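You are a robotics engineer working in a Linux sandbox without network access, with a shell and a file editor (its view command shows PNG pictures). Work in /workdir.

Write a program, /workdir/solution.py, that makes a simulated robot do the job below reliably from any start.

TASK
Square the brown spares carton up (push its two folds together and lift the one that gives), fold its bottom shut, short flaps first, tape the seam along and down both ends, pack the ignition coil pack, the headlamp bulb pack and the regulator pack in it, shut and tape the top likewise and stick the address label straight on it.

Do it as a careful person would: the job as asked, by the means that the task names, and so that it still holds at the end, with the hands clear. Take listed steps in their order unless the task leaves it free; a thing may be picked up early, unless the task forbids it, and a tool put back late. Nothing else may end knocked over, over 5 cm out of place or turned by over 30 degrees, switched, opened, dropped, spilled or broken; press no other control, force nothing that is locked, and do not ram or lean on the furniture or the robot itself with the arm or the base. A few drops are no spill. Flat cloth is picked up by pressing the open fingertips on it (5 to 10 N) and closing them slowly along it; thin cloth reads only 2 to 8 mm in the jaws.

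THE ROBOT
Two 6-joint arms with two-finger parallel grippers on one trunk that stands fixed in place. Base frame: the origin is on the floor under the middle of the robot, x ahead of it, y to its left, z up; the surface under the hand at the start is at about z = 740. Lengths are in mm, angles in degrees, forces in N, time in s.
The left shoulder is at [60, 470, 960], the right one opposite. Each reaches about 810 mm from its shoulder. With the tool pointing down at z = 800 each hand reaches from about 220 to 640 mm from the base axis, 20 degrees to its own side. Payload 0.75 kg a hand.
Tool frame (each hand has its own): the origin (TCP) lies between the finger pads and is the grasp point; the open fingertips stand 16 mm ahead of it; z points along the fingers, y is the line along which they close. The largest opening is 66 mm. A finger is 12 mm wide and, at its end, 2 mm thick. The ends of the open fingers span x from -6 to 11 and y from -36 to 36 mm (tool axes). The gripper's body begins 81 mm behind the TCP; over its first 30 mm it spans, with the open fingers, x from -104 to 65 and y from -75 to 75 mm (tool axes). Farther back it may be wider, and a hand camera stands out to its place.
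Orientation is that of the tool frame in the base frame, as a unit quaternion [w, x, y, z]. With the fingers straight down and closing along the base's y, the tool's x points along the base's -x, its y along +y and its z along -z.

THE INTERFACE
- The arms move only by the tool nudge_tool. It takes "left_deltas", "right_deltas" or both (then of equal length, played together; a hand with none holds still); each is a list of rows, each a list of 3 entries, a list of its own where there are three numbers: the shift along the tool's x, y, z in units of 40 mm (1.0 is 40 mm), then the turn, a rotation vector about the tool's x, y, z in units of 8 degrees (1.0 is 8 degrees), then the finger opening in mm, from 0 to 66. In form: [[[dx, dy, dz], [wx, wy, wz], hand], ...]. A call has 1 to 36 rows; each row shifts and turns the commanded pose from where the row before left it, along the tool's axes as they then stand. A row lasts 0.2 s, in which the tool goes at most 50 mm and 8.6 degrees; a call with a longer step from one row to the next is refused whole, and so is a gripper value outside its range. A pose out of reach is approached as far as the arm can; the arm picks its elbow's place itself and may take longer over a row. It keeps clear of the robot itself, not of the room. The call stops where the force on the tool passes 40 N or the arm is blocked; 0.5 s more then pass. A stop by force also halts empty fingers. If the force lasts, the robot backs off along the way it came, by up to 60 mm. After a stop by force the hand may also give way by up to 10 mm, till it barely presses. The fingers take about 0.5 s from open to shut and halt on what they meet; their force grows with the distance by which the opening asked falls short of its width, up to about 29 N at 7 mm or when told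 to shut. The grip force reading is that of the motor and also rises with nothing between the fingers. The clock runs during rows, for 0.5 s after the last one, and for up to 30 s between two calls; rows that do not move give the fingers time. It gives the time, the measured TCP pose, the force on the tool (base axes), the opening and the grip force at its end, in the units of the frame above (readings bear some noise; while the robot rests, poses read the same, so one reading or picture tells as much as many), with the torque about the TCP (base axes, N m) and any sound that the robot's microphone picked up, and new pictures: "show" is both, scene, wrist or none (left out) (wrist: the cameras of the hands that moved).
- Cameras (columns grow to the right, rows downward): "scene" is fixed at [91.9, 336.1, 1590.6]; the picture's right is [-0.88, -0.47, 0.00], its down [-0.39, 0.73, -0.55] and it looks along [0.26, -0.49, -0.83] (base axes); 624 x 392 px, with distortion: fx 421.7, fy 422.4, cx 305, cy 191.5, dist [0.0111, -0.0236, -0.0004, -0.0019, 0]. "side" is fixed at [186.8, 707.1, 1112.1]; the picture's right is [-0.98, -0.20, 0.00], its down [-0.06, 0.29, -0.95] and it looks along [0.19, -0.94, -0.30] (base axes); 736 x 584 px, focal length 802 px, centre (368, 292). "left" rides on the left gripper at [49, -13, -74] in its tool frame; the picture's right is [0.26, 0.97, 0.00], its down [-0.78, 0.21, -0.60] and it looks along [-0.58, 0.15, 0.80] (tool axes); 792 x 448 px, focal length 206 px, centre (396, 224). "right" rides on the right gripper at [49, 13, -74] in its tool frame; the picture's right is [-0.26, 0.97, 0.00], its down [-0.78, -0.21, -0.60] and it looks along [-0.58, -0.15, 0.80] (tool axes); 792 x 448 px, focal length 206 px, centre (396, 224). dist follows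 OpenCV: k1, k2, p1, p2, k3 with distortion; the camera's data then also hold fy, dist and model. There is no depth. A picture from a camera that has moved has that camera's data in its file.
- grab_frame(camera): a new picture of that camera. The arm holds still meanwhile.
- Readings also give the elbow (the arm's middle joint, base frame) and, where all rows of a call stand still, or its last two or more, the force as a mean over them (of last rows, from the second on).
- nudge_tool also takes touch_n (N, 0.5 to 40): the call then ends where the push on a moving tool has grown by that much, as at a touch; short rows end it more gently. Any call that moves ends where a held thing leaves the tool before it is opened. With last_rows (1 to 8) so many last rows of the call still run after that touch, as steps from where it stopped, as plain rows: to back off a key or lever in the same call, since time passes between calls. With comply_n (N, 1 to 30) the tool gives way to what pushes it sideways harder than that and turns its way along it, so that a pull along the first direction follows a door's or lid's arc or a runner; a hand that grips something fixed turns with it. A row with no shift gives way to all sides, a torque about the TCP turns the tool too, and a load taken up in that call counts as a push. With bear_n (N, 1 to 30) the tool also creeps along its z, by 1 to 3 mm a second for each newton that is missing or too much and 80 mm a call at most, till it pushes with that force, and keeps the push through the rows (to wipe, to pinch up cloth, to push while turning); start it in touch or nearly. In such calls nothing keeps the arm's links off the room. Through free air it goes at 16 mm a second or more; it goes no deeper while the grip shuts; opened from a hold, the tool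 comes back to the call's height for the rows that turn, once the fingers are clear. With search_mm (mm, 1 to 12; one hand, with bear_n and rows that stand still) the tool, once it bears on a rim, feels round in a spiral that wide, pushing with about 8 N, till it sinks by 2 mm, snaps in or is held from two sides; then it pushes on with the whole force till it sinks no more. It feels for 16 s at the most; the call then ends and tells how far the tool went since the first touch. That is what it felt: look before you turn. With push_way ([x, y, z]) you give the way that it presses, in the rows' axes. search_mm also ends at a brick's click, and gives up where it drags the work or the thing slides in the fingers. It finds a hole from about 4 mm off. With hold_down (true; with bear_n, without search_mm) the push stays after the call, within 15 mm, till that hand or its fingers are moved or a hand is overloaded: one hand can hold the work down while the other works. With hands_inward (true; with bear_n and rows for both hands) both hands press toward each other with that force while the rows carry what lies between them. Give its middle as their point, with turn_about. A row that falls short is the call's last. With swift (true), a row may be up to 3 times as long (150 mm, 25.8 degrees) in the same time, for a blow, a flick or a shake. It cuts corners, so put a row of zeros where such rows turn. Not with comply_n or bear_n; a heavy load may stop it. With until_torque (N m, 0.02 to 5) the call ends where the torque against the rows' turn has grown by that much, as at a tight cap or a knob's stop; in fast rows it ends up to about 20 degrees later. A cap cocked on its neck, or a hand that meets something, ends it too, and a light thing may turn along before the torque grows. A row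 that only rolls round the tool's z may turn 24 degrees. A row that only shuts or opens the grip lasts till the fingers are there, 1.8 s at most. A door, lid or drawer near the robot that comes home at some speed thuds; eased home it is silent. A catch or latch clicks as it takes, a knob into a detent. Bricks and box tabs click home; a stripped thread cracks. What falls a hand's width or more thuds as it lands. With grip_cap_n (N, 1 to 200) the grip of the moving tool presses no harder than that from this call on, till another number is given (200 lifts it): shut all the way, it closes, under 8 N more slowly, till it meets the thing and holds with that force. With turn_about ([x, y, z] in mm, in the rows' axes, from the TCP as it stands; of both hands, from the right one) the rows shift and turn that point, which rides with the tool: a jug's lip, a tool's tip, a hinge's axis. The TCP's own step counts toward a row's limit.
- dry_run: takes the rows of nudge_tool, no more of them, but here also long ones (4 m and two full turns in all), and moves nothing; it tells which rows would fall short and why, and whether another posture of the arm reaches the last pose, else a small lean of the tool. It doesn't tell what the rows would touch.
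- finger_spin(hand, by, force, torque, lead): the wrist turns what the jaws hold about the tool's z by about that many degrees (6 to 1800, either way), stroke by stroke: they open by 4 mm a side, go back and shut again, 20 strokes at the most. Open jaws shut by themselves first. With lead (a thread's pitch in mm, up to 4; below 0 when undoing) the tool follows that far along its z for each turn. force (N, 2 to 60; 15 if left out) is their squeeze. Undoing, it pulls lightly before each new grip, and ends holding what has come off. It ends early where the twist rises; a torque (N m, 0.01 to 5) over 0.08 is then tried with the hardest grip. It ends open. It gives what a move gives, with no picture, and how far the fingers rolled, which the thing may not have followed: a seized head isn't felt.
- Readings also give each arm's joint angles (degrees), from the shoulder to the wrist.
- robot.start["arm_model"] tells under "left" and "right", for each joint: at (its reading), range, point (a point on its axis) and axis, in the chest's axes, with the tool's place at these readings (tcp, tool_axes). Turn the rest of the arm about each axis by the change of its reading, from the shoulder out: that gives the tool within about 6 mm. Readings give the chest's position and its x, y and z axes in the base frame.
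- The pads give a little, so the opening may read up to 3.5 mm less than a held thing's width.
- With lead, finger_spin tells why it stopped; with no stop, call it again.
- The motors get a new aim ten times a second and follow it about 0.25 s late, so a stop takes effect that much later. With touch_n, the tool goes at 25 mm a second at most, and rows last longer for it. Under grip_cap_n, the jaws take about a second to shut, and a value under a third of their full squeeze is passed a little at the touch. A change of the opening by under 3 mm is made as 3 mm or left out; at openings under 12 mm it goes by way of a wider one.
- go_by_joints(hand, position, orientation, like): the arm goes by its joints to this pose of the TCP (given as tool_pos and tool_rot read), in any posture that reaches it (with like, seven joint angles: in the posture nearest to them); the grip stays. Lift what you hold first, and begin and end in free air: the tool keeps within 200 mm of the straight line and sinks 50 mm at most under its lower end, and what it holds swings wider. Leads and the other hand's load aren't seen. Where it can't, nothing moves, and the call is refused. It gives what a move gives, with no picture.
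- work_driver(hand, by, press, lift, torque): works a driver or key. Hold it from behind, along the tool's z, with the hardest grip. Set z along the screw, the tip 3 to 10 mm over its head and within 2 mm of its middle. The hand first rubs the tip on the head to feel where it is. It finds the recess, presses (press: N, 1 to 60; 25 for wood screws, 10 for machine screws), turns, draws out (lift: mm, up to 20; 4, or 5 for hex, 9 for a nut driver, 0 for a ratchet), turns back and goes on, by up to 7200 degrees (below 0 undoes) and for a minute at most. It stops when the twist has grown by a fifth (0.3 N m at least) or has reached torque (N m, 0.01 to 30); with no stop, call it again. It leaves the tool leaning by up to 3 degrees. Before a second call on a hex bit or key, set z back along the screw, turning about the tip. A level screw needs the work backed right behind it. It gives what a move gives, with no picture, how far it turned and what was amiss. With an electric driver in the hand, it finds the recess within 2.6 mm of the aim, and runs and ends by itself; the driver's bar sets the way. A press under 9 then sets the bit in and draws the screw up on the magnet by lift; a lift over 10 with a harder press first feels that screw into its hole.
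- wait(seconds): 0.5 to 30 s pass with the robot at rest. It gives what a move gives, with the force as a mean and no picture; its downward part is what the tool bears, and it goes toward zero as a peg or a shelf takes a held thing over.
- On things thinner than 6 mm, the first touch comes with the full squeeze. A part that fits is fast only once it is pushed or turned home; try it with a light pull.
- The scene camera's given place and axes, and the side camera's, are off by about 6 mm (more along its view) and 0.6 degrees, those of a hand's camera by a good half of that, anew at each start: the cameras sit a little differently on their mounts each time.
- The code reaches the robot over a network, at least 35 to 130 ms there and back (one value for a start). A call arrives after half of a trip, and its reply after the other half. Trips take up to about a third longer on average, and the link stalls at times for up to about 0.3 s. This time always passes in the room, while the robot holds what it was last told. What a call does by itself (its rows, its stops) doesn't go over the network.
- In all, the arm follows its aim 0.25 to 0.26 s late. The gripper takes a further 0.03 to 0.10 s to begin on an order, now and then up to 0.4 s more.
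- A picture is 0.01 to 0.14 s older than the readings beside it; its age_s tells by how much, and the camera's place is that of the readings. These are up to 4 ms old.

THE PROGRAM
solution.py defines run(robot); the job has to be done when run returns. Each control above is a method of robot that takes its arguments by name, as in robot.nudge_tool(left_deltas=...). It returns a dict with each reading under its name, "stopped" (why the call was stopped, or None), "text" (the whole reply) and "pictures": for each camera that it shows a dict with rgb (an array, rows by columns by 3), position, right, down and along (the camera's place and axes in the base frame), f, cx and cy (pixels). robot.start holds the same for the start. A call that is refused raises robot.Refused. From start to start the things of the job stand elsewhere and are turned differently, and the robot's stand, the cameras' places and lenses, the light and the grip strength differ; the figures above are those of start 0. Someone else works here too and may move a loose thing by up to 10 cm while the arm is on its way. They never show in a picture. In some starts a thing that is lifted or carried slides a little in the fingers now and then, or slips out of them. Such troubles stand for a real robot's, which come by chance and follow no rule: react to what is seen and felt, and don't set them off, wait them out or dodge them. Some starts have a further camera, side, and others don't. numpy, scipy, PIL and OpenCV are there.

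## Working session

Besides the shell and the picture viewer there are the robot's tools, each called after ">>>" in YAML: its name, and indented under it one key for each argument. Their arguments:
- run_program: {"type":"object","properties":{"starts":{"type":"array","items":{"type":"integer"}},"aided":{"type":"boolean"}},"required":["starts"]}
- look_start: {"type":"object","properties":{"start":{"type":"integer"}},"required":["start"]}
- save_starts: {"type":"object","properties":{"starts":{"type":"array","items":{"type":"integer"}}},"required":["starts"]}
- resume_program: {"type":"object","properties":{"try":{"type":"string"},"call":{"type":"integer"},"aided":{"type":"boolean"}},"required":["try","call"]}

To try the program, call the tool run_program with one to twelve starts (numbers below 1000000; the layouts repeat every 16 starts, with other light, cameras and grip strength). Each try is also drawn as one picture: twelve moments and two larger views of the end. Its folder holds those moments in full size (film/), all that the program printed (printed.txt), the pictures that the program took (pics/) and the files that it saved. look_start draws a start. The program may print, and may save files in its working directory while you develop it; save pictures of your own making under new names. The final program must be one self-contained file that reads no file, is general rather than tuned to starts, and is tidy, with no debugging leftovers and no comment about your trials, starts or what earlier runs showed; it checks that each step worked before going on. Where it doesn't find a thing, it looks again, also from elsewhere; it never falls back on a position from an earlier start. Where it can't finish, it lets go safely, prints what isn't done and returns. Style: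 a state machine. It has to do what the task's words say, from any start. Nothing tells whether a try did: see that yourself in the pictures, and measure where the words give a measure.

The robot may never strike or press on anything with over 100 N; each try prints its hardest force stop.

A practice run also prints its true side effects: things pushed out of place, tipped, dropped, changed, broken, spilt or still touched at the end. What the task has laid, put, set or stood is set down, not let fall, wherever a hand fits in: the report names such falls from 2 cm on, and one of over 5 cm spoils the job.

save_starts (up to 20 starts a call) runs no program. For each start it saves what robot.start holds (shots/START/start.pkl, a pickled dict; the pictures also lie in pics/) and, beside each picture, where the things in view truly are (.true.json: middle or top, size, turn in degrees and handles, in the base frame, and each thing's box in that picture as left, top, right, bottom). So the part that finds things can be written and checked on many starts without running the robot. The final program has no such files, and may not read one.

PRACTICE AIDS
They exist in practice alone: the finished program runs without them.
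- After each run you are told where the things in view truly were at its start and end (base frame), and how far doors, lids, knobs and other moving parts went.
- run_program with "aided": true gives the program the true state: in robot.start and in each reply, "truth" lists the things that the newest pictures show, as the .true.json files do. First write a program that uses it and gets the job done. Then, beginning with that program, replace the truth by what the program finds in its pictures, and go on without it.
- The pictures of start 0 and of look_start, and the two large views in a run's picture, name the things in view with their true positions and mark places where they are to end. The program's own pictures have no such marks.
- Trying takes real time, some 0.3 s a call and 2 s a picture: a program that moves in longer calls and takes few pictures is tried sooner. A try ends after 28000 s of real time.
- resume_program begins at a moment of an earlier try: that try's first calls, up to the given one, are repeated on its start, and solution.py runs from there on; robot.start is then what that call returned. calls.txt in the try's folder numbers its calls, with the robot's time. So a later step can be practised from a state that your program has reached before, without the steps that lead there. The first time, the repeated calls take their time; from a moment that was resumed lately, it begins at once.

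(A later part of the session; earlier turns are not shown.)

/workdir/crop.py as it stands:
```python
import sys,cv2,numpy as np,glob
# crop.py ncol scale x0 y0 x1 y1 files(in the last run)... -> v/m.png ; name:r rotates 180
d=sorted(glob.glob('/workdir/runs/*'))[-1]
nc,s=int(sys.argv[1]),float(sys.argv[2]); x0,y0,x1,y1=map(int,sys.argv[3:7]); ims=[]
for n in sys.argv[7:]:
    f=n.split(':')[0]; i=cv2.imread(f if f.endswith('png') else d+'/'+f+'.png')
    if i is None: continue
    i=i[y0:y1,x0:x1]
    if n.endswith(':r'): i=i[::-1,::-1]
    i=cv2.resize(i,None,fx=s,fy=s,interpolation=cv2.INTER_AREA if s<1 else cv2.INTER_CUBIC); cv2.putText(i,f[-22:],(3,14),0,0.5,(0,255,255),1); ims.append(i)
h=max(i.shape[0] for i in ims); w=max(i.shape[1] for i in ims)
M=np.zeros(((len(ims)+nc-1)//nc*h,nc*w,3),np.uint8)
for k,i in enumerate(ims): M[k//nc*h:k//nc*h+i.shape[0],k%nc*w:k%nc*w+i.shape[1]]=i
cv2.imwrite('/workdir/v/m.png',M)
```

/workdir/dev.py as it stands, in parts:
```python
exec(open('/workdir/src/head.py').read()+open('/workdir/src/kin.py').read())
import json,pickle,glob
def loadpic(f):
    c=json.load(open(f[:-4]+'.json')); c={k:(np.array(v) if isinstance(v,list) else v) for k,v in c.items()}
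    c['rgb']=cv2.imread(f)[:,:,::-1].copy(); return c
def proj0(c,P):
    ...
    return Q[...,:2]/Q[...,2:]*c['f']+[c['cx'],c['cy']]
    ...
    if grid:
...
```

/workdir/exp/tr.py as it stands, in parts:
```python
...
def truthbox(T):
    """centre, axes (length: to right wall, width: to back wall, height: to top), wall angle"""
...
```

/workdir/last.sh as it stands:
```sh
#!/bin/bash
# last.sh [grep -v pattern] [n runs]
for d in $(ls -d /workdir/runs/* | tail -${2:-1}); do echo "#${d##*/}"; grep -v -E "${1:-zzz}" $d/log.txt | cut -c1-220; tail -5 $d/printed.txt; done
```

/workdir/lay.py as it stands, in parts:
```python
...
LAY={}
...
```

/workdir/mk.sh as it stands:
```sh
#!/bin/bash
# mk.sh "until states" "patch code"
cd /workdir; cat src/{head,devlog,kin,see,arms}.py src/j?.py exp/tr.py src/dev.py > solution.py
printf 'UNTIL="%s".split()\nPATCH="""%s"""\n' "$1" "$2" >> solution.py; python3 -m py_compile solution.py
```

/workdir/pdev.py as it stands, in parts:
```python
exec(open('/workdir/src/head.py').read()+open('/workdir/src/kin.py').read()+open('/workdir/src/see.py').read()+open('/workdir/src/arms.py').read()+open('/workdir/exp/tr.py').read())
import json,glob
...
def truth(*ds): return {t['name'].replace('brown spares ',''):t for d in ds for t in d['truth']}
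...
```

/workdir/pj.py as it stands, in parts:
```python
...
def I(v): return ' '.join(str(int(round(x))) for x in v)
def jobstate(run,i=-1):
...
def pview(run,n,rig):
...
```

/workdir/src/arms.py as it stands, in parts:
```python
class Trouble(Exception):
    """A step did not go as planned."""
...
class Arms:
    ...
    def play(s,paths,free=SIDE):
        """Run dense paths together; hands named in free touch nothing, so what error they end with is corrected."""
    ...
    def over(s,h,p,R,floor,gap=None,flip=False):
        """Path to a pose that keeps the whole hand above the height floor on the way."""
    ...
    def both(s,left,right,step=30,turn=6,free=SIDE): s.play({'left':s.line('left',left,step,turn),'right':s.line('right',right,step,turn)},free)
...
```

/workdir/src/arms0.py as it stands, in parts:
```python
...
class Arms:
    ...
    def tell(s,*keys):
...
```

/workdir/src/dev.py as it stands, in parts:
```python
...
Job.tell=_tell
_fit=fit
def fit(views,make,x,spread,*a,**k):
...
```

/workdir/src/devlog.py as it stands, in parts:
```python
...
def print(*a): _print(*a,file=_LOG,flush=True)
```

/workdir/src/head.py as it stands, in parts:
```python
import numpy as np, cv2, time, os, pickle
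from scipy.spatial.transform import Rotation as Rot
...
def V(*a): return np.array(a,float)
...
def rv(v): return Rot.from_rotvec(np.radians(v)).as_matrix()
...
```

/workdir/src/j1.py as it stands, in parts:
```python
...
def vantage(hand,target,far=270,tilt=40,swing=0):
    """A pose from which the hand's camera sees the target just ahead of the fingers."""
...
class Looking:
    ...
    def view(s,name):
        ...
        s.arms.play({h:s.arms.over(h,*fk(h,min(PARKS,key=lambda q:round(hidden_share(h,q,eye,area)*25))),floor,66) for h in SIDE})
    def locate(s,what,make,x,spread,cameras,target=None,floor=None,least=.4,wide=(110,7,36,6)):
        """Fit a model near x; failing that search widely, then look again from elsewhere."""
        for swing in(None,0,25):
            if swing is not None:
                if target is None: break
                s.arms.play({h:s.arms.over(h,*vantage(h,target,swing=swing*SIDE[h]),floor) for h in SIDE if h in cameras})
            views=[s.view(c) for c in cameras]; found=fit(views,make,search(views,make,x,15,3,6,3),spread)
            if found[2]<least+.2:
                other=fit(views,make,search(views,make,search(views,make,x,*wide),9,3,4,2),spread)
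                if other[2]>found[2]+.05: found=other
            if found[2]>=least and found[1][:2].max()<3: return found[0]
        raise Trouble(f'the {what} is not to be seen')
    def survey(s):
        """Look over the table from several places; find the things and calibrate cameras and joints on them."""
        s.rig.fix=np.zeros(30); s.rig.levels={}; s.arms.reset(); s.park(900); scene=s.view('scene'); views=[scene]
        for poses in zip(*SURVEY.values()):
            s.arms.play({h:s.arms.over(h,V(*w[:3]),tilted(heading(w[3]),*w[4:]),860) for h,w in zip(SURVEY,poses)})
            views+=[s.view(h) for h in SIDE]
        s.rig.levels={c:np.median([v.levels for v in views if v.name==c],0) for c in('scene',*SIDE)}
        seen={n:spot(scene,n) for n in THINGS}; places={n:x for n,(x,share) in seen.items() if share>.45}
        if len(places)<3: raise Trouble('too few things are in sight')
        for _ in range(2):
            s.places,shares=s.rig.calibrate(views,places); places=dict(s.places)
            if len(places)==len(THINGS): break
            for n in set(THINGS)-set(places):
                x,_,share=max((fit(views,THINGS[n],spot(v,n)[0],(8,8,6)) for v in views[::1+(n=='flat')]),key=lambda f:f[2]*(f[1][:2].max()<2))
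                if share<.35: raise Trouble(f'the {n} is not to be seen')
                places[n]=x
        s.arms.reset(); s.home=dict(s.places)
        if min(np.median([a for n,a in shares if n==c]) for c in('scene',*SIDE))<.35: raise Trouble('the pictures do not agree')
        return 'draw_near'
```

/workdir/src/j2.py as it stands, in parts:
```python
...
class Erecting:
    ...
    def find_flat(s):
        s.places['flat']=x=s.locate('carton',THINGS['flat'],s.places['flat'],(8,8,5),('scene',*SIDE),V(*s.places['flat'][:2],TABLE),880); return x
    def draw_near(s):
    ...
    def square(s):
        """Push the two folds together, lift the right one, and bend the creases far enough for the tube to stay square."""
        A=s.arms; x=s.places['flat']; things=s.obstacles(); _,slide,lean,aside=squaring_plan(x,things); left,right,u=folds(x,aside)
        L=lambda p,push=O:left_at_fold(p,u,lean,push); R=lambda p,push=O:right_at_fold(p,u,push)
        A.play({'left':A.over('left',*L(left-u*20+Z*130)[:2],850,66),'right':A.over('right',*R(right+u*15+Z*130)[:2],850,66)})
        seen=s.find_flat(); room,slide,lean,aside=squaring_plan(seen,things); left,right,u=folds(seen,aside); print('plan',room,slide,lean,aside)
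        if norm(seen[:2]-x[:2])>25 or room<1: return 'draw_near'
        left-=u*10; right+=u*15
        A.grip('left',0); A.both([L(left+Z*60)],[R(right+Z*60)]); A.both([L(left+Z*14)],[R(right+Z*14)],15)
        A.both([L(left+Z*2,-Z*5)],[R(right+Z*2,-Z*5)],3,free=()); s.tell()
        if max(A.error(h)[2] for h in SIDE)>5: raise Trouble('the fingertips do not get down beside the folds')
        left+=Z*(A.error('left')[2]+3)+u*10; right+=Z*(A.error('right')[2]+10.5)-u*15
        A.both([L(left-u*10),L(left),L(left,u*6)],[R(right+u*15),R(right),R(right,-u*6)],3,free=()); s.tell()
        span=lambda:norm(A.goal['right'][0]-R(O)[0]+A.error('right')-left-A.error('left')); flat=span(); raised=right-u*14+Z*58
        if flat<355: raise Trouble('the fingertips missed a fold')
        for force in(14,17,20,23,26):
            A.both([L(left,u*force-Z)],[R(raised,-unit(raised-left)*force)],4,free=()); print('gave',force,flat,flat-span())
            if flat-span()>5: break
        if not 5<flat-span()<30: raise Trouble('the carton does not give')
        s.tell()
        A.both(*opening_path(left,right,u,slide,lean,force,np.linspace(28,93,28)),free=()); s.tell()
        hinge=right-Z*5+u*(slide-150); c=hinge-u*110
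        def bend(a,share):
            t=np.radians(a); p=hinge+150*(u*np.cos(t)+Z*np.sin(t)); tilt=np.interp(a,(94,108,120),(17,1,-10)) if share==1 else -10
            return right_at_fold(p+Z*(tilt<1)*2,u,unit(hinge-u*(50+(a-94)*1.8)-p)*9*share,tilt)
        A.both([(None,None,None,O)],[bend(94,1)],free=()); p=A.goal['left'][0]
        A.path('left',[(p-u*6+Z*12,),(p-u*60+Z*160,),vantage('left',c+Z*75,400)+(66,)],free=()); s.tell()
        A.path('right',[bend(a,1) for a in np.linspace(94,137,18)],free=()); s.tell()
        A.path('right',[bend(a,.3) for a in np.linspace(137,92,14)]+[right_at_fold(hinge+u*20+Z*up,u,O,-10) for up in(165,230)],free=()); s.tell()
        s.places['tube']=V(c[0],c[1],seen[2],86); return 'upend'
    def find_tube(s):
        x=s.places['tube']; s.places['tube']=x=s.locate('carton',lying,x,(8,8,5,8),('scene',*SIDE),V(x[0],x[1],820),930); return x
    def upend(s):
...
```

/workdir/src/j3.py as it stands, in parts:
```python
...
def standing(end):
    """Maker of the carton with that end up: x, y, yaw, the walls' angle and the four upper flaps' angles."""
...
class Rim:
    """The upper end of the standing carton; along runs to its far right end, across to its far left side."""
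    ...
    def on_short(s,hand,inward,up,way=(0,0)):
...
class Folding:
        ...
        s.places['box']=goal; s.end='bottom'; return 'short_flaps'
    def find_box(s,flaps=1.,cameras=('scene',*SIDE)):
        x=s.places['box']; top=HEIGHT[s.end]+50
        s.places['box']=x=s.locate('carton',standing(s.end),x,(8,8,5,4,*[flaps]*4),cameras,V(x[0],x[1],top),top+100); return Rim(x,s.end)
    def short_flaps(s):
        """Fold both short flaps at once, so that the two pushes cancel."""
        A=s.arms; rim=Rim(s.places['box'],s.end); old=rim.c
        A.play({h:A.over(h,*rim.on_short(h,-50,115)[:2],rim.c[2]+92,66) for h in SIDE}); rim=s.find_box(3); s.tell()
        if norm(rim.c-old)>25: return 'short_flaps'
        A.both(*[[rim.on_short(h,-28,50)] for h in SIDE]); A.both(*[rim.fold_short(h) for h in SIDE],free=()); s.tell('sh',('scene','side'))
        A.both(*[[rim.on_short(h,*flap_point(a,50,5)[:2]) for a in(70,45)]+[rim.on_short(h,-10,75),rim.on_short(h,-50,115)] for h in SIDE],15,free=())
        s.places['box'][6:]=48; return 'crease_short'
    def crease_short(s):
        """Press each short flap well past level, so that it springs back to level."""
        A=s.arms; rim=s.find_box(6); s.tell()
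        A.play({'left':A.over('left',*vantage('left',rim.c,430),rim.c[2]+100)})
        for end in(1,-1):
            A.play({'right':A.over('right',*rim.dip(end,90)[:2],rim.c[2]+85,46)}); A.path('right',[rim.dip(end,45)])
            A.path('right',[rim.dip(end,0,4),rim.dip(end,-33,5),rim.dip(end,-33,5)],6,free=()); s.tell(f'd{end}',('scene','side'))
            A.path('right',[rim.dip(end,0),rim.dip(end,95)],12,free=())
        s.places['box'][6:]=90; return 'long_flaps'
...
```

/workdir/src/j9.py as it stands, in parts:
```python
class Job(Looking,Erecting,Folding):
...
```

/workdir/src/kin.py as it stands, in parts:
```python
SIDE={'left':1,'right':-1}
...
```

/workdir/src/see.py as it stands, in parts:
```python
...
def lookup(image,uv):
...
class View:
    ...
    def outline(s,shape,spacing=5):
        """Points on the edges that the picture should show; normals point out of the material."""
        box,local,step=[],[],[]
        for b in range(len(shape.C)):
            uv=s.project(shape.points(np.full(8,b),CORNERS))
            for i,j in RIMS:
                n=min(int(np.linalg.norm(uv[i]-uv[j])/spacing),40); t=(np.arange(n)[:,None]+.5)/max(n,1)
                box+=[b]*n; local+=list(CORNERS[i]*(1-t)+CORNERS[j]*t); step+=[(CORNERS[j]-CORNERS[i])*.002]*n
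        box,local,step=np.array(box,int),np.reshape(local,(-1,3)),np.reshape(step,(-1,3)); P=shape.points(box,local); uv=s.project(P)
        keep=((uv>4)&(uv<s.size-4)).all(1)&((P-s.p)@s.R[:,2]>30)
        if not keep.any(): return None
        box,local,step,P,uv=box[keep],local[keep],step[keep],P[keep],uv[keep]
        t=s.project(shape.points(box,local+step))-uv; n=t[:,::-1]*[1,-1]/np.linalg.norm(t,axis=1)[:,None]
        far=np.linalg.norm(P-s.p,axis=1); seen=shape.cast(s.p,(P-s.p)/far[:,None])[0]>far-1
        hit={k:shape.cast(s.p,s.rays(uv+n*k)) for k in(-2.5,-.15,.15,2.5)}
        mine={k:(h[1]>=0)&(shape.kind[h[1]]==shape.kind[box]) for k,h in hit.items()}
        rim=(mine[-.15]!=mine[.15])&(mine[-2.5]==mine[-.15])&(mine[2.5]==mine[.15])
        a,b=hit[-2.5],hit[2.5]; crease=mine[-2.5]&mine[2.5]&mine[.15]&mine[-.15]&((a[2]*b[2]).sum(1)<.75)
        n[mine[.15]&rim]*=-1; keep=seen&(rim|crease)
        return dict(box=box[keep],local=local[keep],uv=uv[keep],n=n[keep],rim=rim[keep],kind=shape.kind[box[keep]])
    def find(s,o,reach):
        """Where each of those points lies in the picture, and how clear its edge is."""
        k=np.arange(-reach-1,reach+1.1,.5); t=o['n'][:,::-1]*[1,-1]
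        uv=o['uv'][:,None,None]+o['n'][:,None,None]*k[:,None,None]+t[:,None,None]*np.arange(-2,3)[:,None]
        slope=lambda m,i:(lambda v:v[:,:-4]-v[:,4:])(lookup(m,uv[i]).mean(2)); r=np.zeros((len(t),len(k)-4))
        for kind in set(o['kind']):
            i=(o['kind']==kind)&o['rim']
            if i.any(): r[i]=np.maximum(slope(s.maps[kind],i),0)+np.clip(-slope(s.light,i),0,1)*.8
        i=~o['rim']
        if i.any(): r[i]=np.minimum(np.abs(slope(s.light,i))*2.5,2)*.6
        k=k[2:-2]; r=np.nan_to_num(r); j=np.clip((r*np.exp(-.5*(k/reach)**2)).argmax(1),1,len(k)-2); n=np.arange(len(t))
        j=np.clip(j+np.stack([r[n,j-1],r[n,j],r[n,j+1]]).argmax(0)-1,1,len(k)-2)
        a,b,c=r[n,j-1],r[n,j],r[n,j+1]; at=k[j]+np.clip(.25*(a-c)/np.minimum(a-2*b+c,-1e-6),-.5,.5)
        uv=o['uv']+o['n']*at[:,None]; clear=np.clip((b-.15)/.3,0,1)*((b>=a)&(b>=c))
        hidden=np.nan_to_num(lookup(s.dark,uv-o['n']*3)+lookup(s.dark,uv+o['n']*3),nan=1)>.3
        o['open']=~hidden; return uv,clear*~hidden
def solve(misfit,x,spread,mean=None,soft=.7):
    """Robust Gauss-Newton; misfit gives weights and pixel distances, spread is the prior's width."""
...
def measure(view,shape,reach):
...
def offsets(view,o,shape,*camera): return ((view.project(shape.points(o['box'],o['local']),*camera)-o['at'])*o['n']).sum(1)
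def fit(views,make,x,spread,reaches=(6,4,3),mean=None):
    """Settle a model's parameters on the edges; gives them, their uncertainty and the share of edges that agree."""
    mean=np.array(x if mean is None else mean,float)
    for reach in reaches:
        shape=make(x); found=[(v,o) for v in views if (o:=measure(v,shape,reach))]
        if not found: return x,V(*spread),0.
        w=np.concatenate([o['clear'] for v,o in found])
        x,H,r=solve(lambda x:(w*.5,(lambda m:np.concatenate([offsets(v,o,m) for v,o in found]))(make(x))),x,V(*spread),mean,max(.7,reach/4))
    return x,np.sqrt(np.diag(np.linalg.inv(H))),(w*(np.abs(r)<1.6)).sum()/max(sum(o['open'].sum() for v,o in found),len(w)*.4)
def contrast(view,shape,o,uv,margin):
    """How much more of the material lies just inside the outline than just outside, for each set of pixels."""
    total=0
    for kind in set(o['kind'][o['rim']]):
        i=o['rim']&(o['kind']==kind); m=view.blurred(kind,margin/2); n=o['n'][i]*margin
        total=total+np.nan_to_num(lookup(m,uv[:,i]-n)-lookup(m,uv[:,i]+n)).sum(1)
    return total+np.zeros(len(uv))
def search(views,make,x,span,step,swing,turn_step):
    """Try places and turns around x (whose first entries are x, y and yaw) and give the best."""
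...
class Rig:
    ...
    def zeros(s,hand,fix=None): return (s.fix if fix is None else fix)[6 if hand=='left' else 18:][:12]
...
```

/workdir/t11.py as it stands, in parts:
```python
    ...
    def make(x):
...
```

View /workdir/v/m.png

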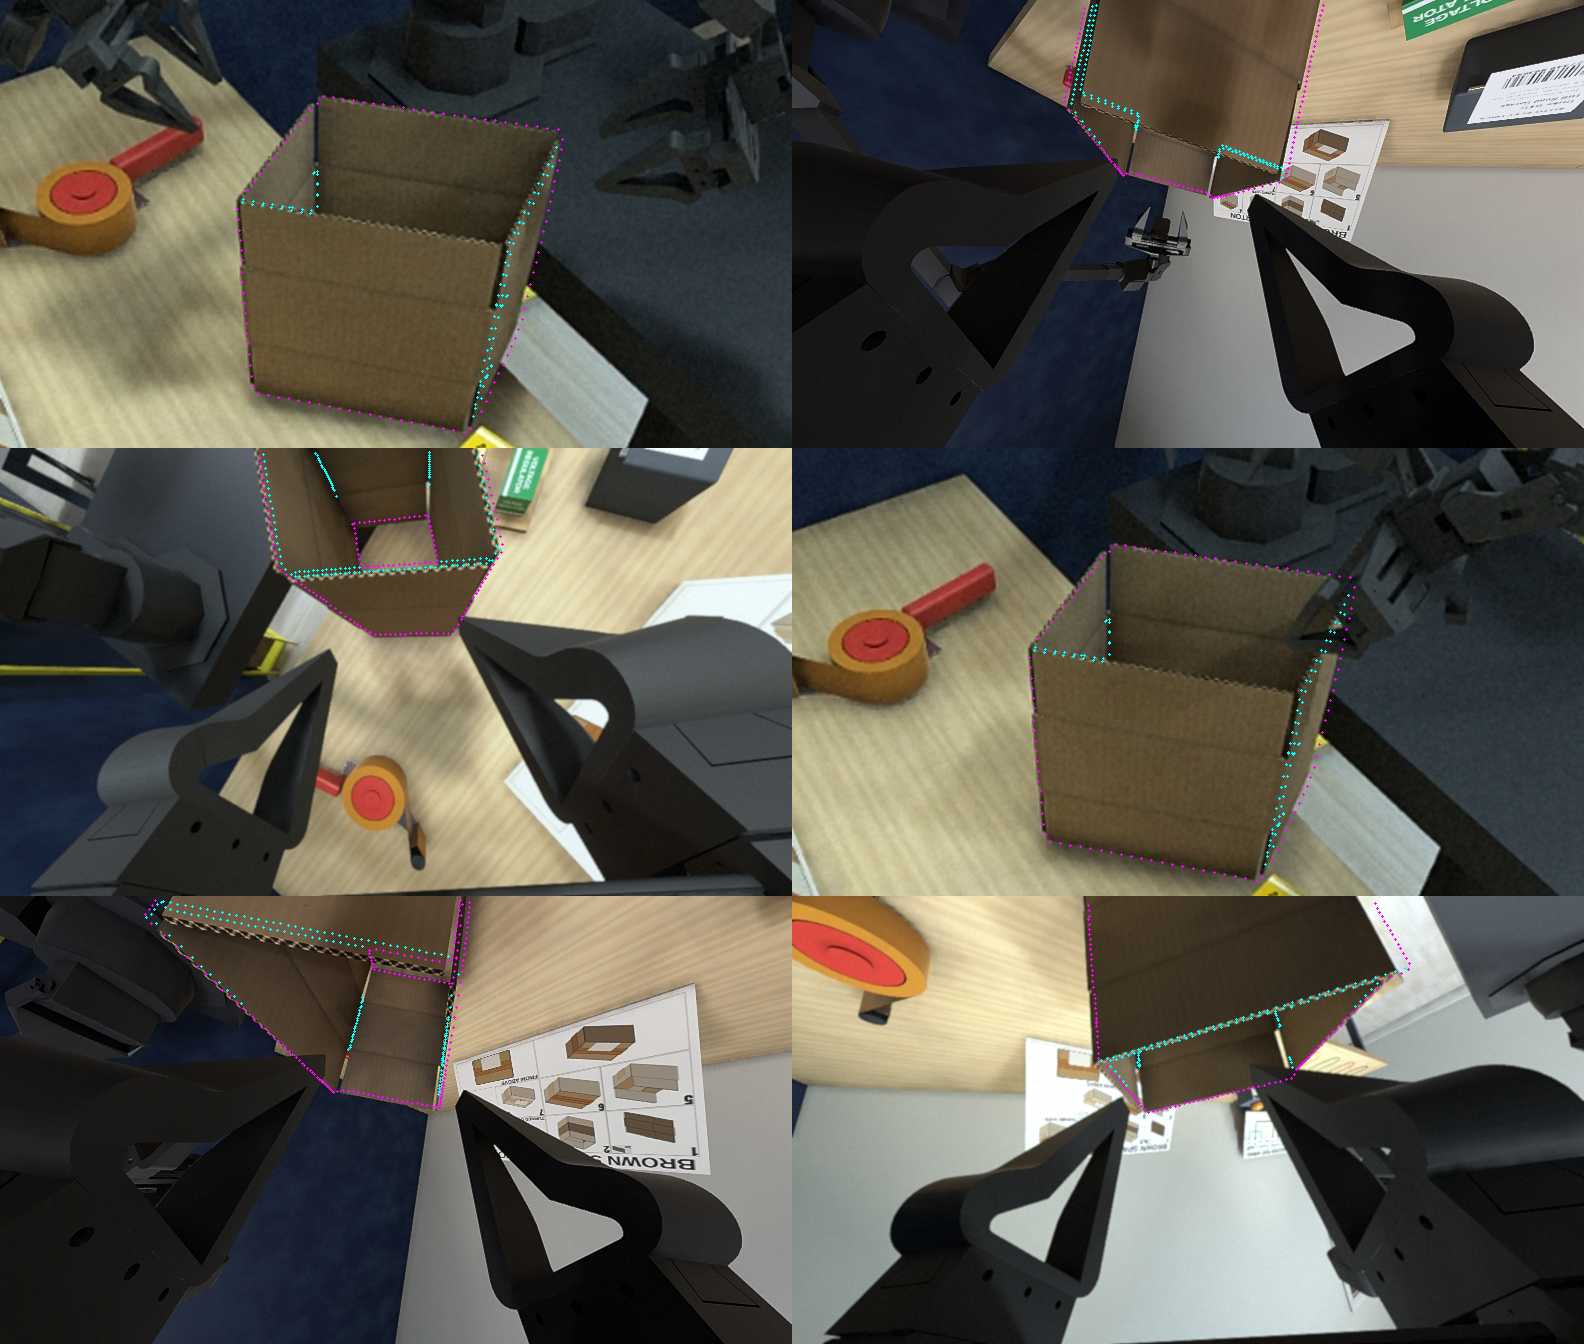

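```bash
cd /workdir && python3 - <<'E'
s=open('/workdir/src/see.py').read()
s=s.replace("&((a[2]*b[2]).sum(1)<.75)","&(((a[2]*b[2]).sum(1)<.75)|(np.abs(np.nan_to_num(a[0],posinf=0)-np.nan_to_num(b[0],posinf=0))>40))")
s=s.replace("""        hidden=np.nan_to_num(lookup(s.dark,uv-o['n']*3)+lookup(s.dark,uv+o['n']*3),nan=1)>.3
        o['open']=~hidden; return uv,clear*~hidden""","""        inside,outside=(np.nan_to_num(lookup(s.dark,uv+o['n']*k),nan=1)>.3 for k in(-3,3))
        o['open']=~inside&~(outside&((np.abs(at)>1.6)|(clear<.5))); return uv,clear*~inside*np.where(outside,.5,1)""")
open('/workdir/src/see.py','w').write(s)
E
cat > f1.py <<'E'
from pj import *
def tbox(T,end):
    c,B,th=truthbox(T); yaw=np.degrees(np.arctan2(B[1,0],B[0,0])); k=(yaw+90)%180-90
    w=B[:,1]*np.sin(np.radians(th))+B[:,0]*np.cos(np.radians(th)); a=(np.degrees(np.arctan2(w[1],w[0]))-k)%180
    return V(c[0],c[1],k,a)
if __name__=='__main__':
  run='069_start10'; j,a,rig,T=jobstate(run)
  for ns in((62,63,64),(66,67,68),(62,),(66,),(63,),(64,),(67,),(68,)):
    V_=[pview(run,n,rig) for n in ns]; views=[v for v,d in V_]; t=tbox(truth(*[pview(run,n,rig)[1] for n in(62,63,64)]),'bottom'); make=standing('bottom'); sp=(8,8,5,4,3,3,3,3)
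    t0=time.time(); f=fit(views,make,np.r_[t,0,0,0,0],sp); print(ns,'true',I(t),'from true',I(f[0][:4]-t),round(f[2],2),round(time.time()-t0,2),end=' | ')
    for w in(90,97,104):
        x=V(355,-215,-45,w,0,0,0,0); f=fit(views,make,search(views,make,x,15,3,6,3),sp,(9,6,4,3)); print(w,I(f[0][:4]-t),round(f[2],2),end=' | ')
    print(round(time.time()-t0,1))
E
python3 f1.py
```

```text
(62, 63, 64) true 346 -204 -46 78 from true 3 -4 0 0 0.49 0.15 | 90 6 -10 0 6 0.4 | 97 13 -18 0 15 0.3 | 104 24 -27 0 26 0.29 | 1.3
(66, 67, 68) true 346 -204 -46 78 from true 0 -4 0 0 0.57 0.15 | 90 11 -17 0 13 0.42 | 97 17 -23 0 20 0.41 | 104 21 -26 0 24 0.4 | 1.3
(62,) true 346 -204 -46 78 from true 1 -3 0 1 0.6 0.05 | 90 9 -12 0 11 0.64 | 97 19 -22 -1 21 0.57 | 104 21 -23 -1 23 0.56 | 0.4
(66,) true 346 -204 -46 78 from true 1 -2 0 1 0.61 0.05 | 90 10 -13 -1 11 0.59 | 97 19 -21 -1 21 0.53 | 104 22 -24 -1 24 0.53 | 0.4
(63,) true 346 -204 -46 78 from true 2 -3 0 -2 0.43 0.06 | 90 3 -7 0 3 0.63 | 97 5 -8 -1 2 0.59 | 104 3 -7 0 3 0.59 | 0.5
(64,) true 346 -204 -46 78 from true 2 -3 0 1 0.49 0.06 | 90 3 -6 -1 5 0.39 | 97 13 -15 0 16 0.26 | 104 23 -24 0 26 0.22 | 0.5
(67,) true 346 -204 -46 78 from true -3 0 0 0 0.52 0.06 | 90 -1 -4 0 2 0.6 | 97 17 -23 0 18 0.39 | 104 8 -12 1 23 0.36 | 0.5
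(68,) true 346 -204 -46 78 from true 2 -4 -1 1 0.73 0.06 | 90 5 -2 -1 2 0.76 | 97 3 -10 0 22 0.36 | 104 4 -9 -1 22 0.4 | 0.5
```

```bash
cd /workdir && python3 - <<'E'
s=open('/workdir/src/see.py').read()
a=s.index('def fit(views'); b=s.index('def contrast')
s=s[:a]+'''def fit(views,make,x,spread,reaches=(6,4,3)):
    """Settle a model's parameters on the edges, each camera giving a little; gives them, their uncertainty and the share of edges that agree."""
    n=len(x); x=mean=np.r_[x,np.zeros(6*len(views))]; spread=np.r_[spread,np.tile(WOBBLE,len(views))]; views=[copy.copy(v) for v in views]; mounts=[(v.p,v.R) for v in views]
    def camera(i,x): return mounts[i][0]+x[n+6*i:][:3],mounts[i][1]@rv(x[n+6*i+3:][:3])
    for reach in reaches:
        shape=make(x[:n])
        for i,v in enumerate(views): v.p,v.R=camera(i,x)
        found={i:o for i,v in enumerate(views) if (o:=measure(v,shape,reach))}
        if not found: return x[:n],spread[:n],0.
        w=np.concatenate([o['clear'] for o in found.values()])
        def misfit(y):
            m=shape if (y[:n]==x[:n]).all() else make(y[:n]); return w*.5,np.concatenate([offsets(views[i],o,m,*camera(i,y)) for i,o in found.items()])
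        x,H,r=solve(misfit,x,spread,mean,max(.7,reach/4))
    return x[:n],np.sqrt(np.diag(np.linalg.inv(H)))[:n],(w*(np.abs(r)<1.6)).sum()/max(sum(o['open'].sum() for o in found.values()),len(w)*.4)
WOBBLE=V(1,1,1,.2,.2,.2)
'''+s[b:]
open('/workdir/src/see.py','w').write(s)
s=open('/workdir/src/head.py').read()
s=s.replace("import numpy as np, cv2,","import numpy as np, cv2, copy,")
open('/workdir/src/head.py','w').write(s)
E
sed -i 's/for w in(90,97,104)/for w in(72,80,90,100)/' f1.py; python3 f1.py
```

```text
(62, 63, 64) true 346 -204 -46 78 from true 2 -4 0 0 0.5 0.15 | 72 1 -4 -1 1 0.57 | 80 1 -4 0 1 0.57 | 90 4 -8 -1 4 0.5 | 100 18 -23 0 21 0.36 | 1.7
(66, 67, 68) true 346 -204 -46 78 from true -2 -4 0 0 0.61 0.15 | 72 4 -5 0 0 0.62 | 80 3 -4 0 1 0.62 | 90 10 -18 0 13 0.43 | 100 17 -24 0 20 0.43 | 1.8
(62,) true 346 -204 -46 78 from true -2 -6 0 1 0.6 0.05 | 72 -2 -4 0 1 0.63 | 80 -1 -6 0 1 0.59 | 90 8 -13 0 11 0.63 | 100 18 -25 0 21 0.56 | 0.6
(66,) true 346 -204 -46 78 from true -1 -4 0 1 0.6 0.05 | 72 -2 -6 0 0 0.62 | 80 -1 -7 -1 1 0.62 | 90 7 -14 -1 10 0.64 | 100 12 -20 -1 15 0.56 | 0.6
(63,) true 346 -204 -46 78 from true 3 -3 0 -1 0.45 0.06 | 72 2 -5 0 1 0.68 | 80 2 -5 0 1 0.69 | 90 3 -6 0 1 0.67 | 100 5 -9 -1 3 0.59 | 0.6
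(64,) true 346 -204 -46 78 from true 0 -1 -1 1 0.56 0.06 | 72 0 -3 -1 -1 0.44 | 80 0 -1 -1 1 0.53 | 90 0 -1 0 2 0.48 | 100 13 -16 0 17 0.26 | 0.6
(67,) true 346 -204 -46 78 from true -1 -2 0 0 0.65 0.06 | 72 1 -5 0 0 0.73 | 80 -1 -3 0 1 0.64 | 90 1 -6 0 2 0.63 | 100 -2 -3 0 6 0.52 | 0.7
(68,) true 346 -204 -46 78 from true 4 -2 -1 1 0.75 0.06 | 72 6 -3 -1 1 0.77 | 80 5 -2 -1 2 0.77 | 90 4 0 -1 2 0.75 | 100 3 -10 -1 22 0.38 | 0.7
```

```bash
cd /workdir && python3 - <<'E'
s=open('/workdir/src/j1.py').read()
a=s.index('    def locate'); b=s.index('    def survey')
s=s[:a]+'''    def locate(s,what,make,guesses,spread,cameras,target=None,floor=None,least=.4,wide=(110,7,36,6)):
        """Fit a model near one of the guesses; failing that search widely, then look again from elsewhere."""
        for swing in(None,0,25):
            if swing is not None:
                if target is None: break
                s.arms.play({h:s.arms.over(h,*vantage(h,target,swing=swing*SIDE[h]),floor) for h in SIDE if h in cameras})
            views=[s.view(c) for c in cameras]; best=lambda starts:max((fit(views,make,search(views,make,x,15,3,6,3),spread,(8,6,4,3)) for x in starts),key=lambda f:f[2])
            found=best(guesses)
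            if found[2]<least+.12:
                other=best([search(views,make,x,*wide) for x in guesses])
                if other[2]>found[2]+.05: found=other
            print('   found',s.robot.n,np.round(found[0],1).tolist(),np.round(found[1][:2],1),round(found[2],2))
            if found[2]>=least and found[1][:2].max()<3: return found[0]
        raise Trouble(f'the {what} is not to be seen')
'''+s[b:]
open('/workdir/src/j1.py','w').write(s)
s=open('/workdir/src/j2.py').read()
s=s.replace("THINGS['flat'],s.places['flat'],(8","THINGS['flat'],[s.places['flat']],(8").replace("s.locate('carton',lying,x,","s.locate('carton',lying,[x],").replace("seen[2],86)","seen[2],83)")
open('/workdir/src/j2.py','w').write(s)
s=open('/workdir/src/j3.py').read()
s=s.replace("""    def find_box(s,flaps=1.,cameras=('scene',*SIDE)):""","""    def find_box(s,flaps=1.,walls=None,cameras=('scene',*SIDE)):""")
s=s.replace("standing(s.end),x,(8","standing(s.end),[np.r_[x[:3],wall,x[4:]] for wall in walls or x[3:4]],(8").replace("s.find_box(3)","s.find_box(3,(74,82,90))").replace("s.find_box(6)","s.find_box(6,(82,90))")
open('/workdir/src/j3.py','w').write(s)
s=open('/workdir/src/dev.py').read()
a=s.index('_fit=fit'); b=s.index('_cal=')
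s=s[:a]+s[b:]
open('/workdir/src/dev.py','w').write(s)
E
./mk.sh 'take_gun' ''
```

```text
(no output)
```

>>> resume_program:
  try: "069_start10"
  call: 60
  aided: true

```text
start 10: the program ran to its end; ended at 159 s after 23 calls; force stops 0; side effects: none; picture: runs/070_start10/film.png
truly, at the start (base frame, mm): brown spares carton middle [472.0, -208.0, 742.0], turned -94.0 degrees; ignition coil pack middle [372.0, 110.0, 770.0], turned -75.0 degrees; brown spares carton inside top [428.0, -205.0, 818.0], turned -94.0 degrees; headlamp bulb pack middle [356.0, -6.0, 771.0], turned -75.0 degrees; regulator pack middle [443.0, 17.0, 767.0], turned -75.0 degrees; address label middle [567.0, 110.0, 815.0], turned -80.0 degrees; brown spares carton back bottom flap middle [374.0, -352.0, 751.0], turned to 0.0 degrees (shut 90.0, open 0.0); small goods board middle [389.0, 44.0, 744.0], turned -75.0 degrees; brown spares carton front bottom flap middle [384.0, -202.0, 742.0], turned to 0.0 degrees (shut 90.0, open 0.0); brown spares carton back wall middle [463.0, -358.0, 751.0], turned to 178.0 degrees (shut 90.0, open 0.0); brown spares carton left bottom flap middle [390.0, -168.0, 748.0], turned to 0.0 degrees (shut 90.0, open 0.0); brown spares carton left wall middle [475.0, -173.0, 748.0], turned to 2.0 degrees (shut 90.0, open 0.0); brown spares carton back top flap middle [551.0, -364.0, 751.0], turned to 0.0 degrees (shut 90.0, open 0.0); brown spares carton front top flap middle [561.0, -214.0, 742.0], turned to 0.0 degrees (shut 90.0, open 0.0); brown spares carton left top flap middle [559.0, -179.0, 748.0], turned to 0.0 degrees (shut 90.0, open 0.0); label feeder middle [593.0, 115.0, 777.0], turned -80.0 degrees
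truly, at the end (base frame, mm): brown spares carton middle [340.0, -286.0, 866.0], turned 13.0 degrees; ignition coil pack middle [372.0, 110.0, 770.0], turned -75.0 degrees; brown spares carton inside top [323.0, -211.0, 911.0], turned 13.0 degrees; headlamp bulb pack middle [358.0, -7.0, 771.0], turned -75.0 degrees; regulator pack middle [443.0, 17.0, 767.0], turned -75.0 degrees; address label middle [567.0, 110.0, 815.0], turned -80.0 degrees; brown spares carton left bottom flap middle [248.0, -235.0, 951.0], turned to 1.0 degrees (shut 90.0, open 0.0); brown spares carton front bottom flap middle [340.0, -286.0, 955.0], turned to -1.4 degrees (shut 90.0, open 0.0); brown spares carton back bottom flap middle [372.0, -134.0, 955.0], turned to -2.9 degrees (shut 90.0, open 0.0); brown spares carton left wall middle [247.0, -235.0, 866.0], turned to 64.1 degrees (shut 90.0, open 0.0); brown spares carton back wall middle [372.0, -136.0, 866.0], turned to 115.9 degrees (shut 90.0, open 0.0); brown spares carton right bottom flap middle [465.0, -186.0, 951.0], turned to 1.0 degrees (shut 90.0, open 0.0); brown spares carton left top flap middle [247.0, -235.0, 782.0], turned to 0.0 degrees (shut 90.0, open 0.0); brown spares carton right wall middle [465.0, -186.0, 866.0], turned to 64.1 degrees (shut 90.0, open 0.0); brown spares carton front top flap middle [340.0, -286.0, 778.0], turned to -1.0 degrees (shut 90.0, open 0.0); brown spares carton back top flap middle [373.0, -136.0, 778.0], turned to 1.2 degrees (shut 90.0, open 0.0)
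truly, parts that move: brown spares carton back bottom flap turns from 90 (shut) to 0 (open) degrees: 0 at the start, -8.9 to 0.9 on the way, -2.9 at the end; brown spares carton front bottom flap turns from 90 (shut) to 0 (open) degrees: 0 at the start, -4.3 to 0 on the way, -1.4 at the end; brown spares carton back wall turns from 90 (shut) to 0 (open) degrees: 178 at the start, 45 to 178 on the way, 115.9 at the end; brown spares carton left bottom flap turns from 90 (shut) to 0 (open) degrees: 0 at the start, 0 to 10.8 on the way, 1 at the end; brown spares carton left wall turns from 90 (shut) to 0 (open) degrees: 2 at the start, 2 to 135 on the way, 64.1 at the end; brown spares carton back top flap turns from 90 (shut) to 0 (open) degrees: 0 at the start, 0 to 2.3 on the way, 1.2 at the end; brown spares carton front top flap turns from 90 (shut) to 0 (open) degrees: 0 at the start, -2.7 to 1.3 on the way, -1 at the end; brown spares carton left top flap turns from 90 (shut) to 0 (open) degrees: 0 at the start, 0 to 0 on the way, 0 at the end
```

```bash
cd /workdir && ./last.sh '\^\^|~~' | cut -c1-170
```

```text
#070_start10
resumed (np.float64(0.30000000000001137), '/workdir/runs/069_start10/job.pkl')
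== short_flaps call 60 t=124 real=0
   found 64 [348.0, -208.0, -46.3, 79.3, -0.4, 0.6, 4.0, 0.4] [0.8 0.8] 0.58
   T  c 346 -204 866 l -46/0 hz -1.00 th 78 B -1/-1/1/0 T 1/-/0/0 | l e -2 0 -3 f 0 1 -1 g66 r e 2 0 -3 f 0 0 0 g66
   T sh c 365 -190 866 l 12/-0 hz -1.00 th 35 B -4/-3/2/6 T -3/2/0/- | l e 0 3 -9 f -1 1 -1 g66 r e 7 0 12 f -3 2 -13 g65
== crease_short call 70 t=141 real=22
   found 73 [357.9, -162.8, -15.4, 91.9, -3.3, -1.4, 48.2, 46.4] [1.2 1.1] 0.19
   found 77 [354.1, -182.7, -4.5, 80.1, -0.3, 0.4, 43.9, 50.7] [1.2 1.4] 0.19
   found 81 [401.3, -226.2, -55.6, 77.8, 3.4, -0.3, 41.5, 35.0] [1.  1.1] 0.21
  File "solution.py", line 641, in crease_short
    A=s.arms; rim=s.find_box(6,(82,90)); s.tell()
  File "solution.py", line 630, in find_box
    s.places['box']=x=s.locate('carton',standing(s.end),[np.r_[x[:3],wall,x[4:]] for wall in walls or x[3:4]],(8,8,5,4,*[flaps]*4),cameras,V(x[0],x[1],top),top+100); retu
  File "solution.py", line 459, in locate
    raise Trouble(f'the {what} is not to be seen')
<run_path>.Trouble: the carton is not to be seen

   T end c 356 -211 866 l 13/-0 hz -1.00 th 64 B -1/-3/1/1 T -1/1/0/- | l e -4 0 -1 f 0 0 -1 g66 r e -1 0 -1 f 1 1 -2 g66
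== end call 83 t=155 real=50
```

```bash
cd /workdir && cat > exp/x.py <<'E'
def probe(s):
    A=s.arms; rim=Rim(s.places['box'],s.end)
    A.play({h:A.over(h,*rim.on_short(h,-50,115)[:2],rim.c[2]+92,66) for h in SIDE}); rim=s.find_box(3,(80,)); s.tell()
    A.both(*[[rim.on_short(h,-28,50)] for h in SIDE]); s.tell('a')
    for k,i in enumerate((-18,-12,-8,-4,0,4,8,13,19,25)):
        A.both(*[[rim.on_short(h,i,50,(np.clip((i+10)/4,0,3),0))] for h in SIDE],4,free=()); s.tell(f'k{k}',('scene','side'))
Job.probe=probe; JOB.state='probe'
E
./mk.sh '' "$(cat exp/x.py)"
```

```text
(no output)
```

>>> resume_program:
  try: "069_start10"
  call: 60
  aided: true

```text
start 10: the program ran to its end; ended at 146 s after 37 calls; force stops 0; side effects: pk carton left bottom is still touched; pk carton back bottom is still touched; pk carton front bottom is still touched; pk carton right bottom is still touched; picture: runs/071_start10/film.png
truly, at the start (base frame, mm): brown spares carton middle [472.0, -208.0, 742.0], turned -94.0 degrees; ignition coil pack middle [372.0, 110.0, 770.0], turned -75.0 degrees; brown spares carton inside top [428.0, -205.0, 818.0], turned -94.0 degrees; headlamp bulb pack middle [356.0, -6.0, 771.0], turned -75.0 degrees; regulator pack middle [443.0, 17.0, 767.0], turned -75.0 degrees; address label middle [567.0, 110.0, 815.0], turned -80.0 degrees; brown spares carton back bottom flap middle [374.0, -352.0, 751.0], turned to 0.0 degrees (shut 90.0, open 0.0); small goods board middle [389.0, 44.0, 744.0], turned -75.0 degrees; brown spares carton front bottom flap middle [384.0, -202.0, 742.0], turned to 0.0 degrees (shut 90.0, open 0.0); brown spares carton back wall middle [463.0, -358.0, 751.0], turned to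 178.0 degrees (shut 90.0, open 0.0); brown spares carton left bottom flap middle [390.0, -168.0, 748.0], turned to 0.0 degrees (shut 90.0, open 0.0); brown spares carton left wall middle [475.0, -173.0, 748.0], turned to 2.0 degrees (shut 90.0, open 0.0); brown spares carton back top flap middle [551.0, -364.0, 751.0], turned to 0.0 degrees (shut 90.0, open 0.0); brown spares carton front top flap middle [561.0, -214.0, 742.0], turned to 0.0 degrees (shut 90.0, open 0.0); brown spares carton left top flap middle [559.0, -179.0, 748.0], turned to 0.0 degrees (shut 90.0, open 0.0); label feeder middle [593.0, 115.0, 777.0], turned -80.0 degrees
truly, at the end (base frame, mm): brown spares carton middle [318.0, -235.0, 866.0], turned -2.0 degrees; ignition coil pack middle [372.0, 110.0, 770.0], turned -75.0 degrees; brown spares carton inside top [320.0, -158.0, 911.0], turned -2.0 degrees; headlamp bulb pack middle [358.0, -7.0, 771.0], turned -75.0 degrees; regulator pack middle [443.0, 17.0, 767.0], turned -75.0 degrees; address label middle [567.0, 110.0, 815.0], turned -80.0 degrees; brown spares carton left bottom flap middle [258.0, -174.0, 951.0], turned to 3.1 degrees (shut 90.0, open 0.0); brown spares carton front bottom flap middle [318.0, -235.0, 955.0], turned to -1.1 degrees (shut 90.0, open 0.0); brown spares carton right bottom flap middle [478.0, -180.0, 951.0], turned to 2.4 degrees (shut 90.0, open 0.0); brown spares carton left wall middle [257.0, -172.0, 866.0], turned to 50.0 degrees (shut 90.0, open 0.0); brown spares carton back bottom flap middle [418.0, -119.0, 955.0], turned to -0.7 degrees (shut 90.0, open 0.0); brown spares carton right wall middle [479.0, -181.0, 866.0], turned to 50.0 degrees (shut 90.0, open 0.0); brown spares carton back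 wall middle [418.0, -119.0, 866.0], turned to 130.0 degrees (shut 90.0, open 0.0); brown spares carton left top flap middle [257.0, -172.0, 782.0], turned to 0.0 degrees (shut 90.0, open 0.0); brown spares carton front top flap middle [318.0, -234.0, 778.0], turned to 0.8 degrees (shut 90.0, open 0.0); brown spares carton right top flap middle [479.0, -182.0, 782.0], turned to -0.0 degrees (shut 90.0, open 0.0)
truly, parts that move: brown spares carton back bottom flap turns from 90 (shut) to 0 (open) degrees: 0 at the start, -0.7 to 0 on the way, -0.7 at the end; brown spares carton front bottom flap turns from 90 (shut) to 0 (open) degrees: 0 at the start, -1.1 to 0 on the way, -1.1 at the end; brown spares carton back wall turns from 90 (shut) to 0 (open) degrees: 178 at the start, 101.5 to 178 on the way, 130 at the end; brown spares carton left bottom flap turns from 90 (shut) to 0 (open) degrees: 0 at the start, 0 to 4.2 on the way, 3.1 at the end; brown spares carton left wall turns from 90 (shut) to 0 (open) degrees: 2 at the start, 2 to 78.5 on the way, 50 at the end; brown spares carton back top flap turns from 90 (shut) to 0 (open) degrees: 0 at the start, 0 to 0.5 on the way, 0.5 at the end; brown spares carton front top flap turns from 90 (shut) to 0 (open) degrees: 0 at the start, 0 to 1.1 on the way, 0.8 at the end; brown spares carton left top flap turns from 90 (shut) to 0 (open) degrees: 0 at the start, 0 to 0 on the way, 0 at the end
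```

```bash
cd /workdir && ./last.sh '\^\^|~~' | cut -c1-170; python3 crop.py 3 1.6 200 0 520 240 k0c k3c k5c k7c k8c k9c
```

```text
#071_start10
resumed (np.float64(0.30000000000001137), '/workdir/runs/069_start10/job.pkl')
== probe call 60 t=124 real=0
   found 64 [347.7, -208.1, -46.3, 79.2, -0.4, 0.4, 3.7, 0.0] [0.8 0.8] 0.57
   T  c 346 -204 866 l -46/0 hz -1.00 th 78 B -1/-1/1/0 T 1/-/0/0 | l e -3 0 -3 f 0 2 0 g66 r e 2 -1 -3 f 0 0 -1 g66
   T a c 346 -204 866 l -46/-0 hz -1.00 th 78 B -1/-1/1/0 T -/0/0/0 | l e 0 1 3 f 1 -3 -2 g66 r e 0 -1 -4 f 1 0 1 g66
   T k0 c 346 -204 866 l -46/-0 hz -1.00 th 78 B -1/-1/1/0 T -/0/0/0 | l e 0 1 -1 f 0 0 0 g66 r e 1 1 -2 f 0 -1 1 g66
   T k1 c 346 -199 866 l -44/-0 hz -1.00 th 78 B -1/-1/1/0 T 1/-/0/0 | l e 1 2 -1 f -2 3 0 g66 r e 1 1 -2 f 0 -1 2 g66
   T k2 c 346 -199 866 l -38/0 hz -1.00 th 78 B -1/-1/1/0 T 1/-/0/0 | l e 2 1 -1 f -1 2 1 g66 r e 0 2 -2 f 0 -1 2 g66
   T k3 c 346 -198 866 l -35/0 hz -1.00 th 78 B -1/-1/2/2 T 1/-/0/0 | l e 0 2 -2 f 1 -1 -1 g66 r e -1 2 -1 f -1 0 1 g66
   T k4 c 351 -193 866 l -28/0 hz -1.00 th 72 B -1/-1/4/4 T 1/-/0/0 | l e 2 2 -1 f 0 0 0 g66 r e -2 2 -1 f -1 0 1 g66
   T k5 c 354 -190 866 l -21/0 hz -1.00 th 65 B -1/-1/4/4 T 1/-/0/0 | l e 4 3 0 f 0 -1 0 g66 r e -2 4 -2 f 0 0 2 g66
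   T k6 c 354 -190 866 l -16/0 hz -1.00 th 63 B -1/-1/3/4 T 1/-/0/0 | l e 2 2 -1 f 1 -1 -1 g66 r e -1 2 -1 f -2 1 1 g66
   T k7 c 361 -181 866 l -9/0 hz -1.00 th 58 B -1/-1/3/4 T 1/-/0/0 | l e 2 1 0 f 1 0 -1 g66 r e -2 3 -2 f -1 0 2 g66
   T k8 c 369 -175 866 l -4/0 hz -1.00 th 53 B -1/-1/2/2 T 1/-/0/0 | l e 3 1 0 f 1 -1 0 g66 r e -3 4 -1 f 0 0 1 g66
   T k9 c 368 -177 866 l -2/0 hz -1.00 th 50 B -1/-1/3/2 T 1/-/0/0 | l e 0 0 -1 f 2 -2 0 g66 r e -1 3 -1 f -2 1 1 g66
== end call 97 t=145 real=37
```

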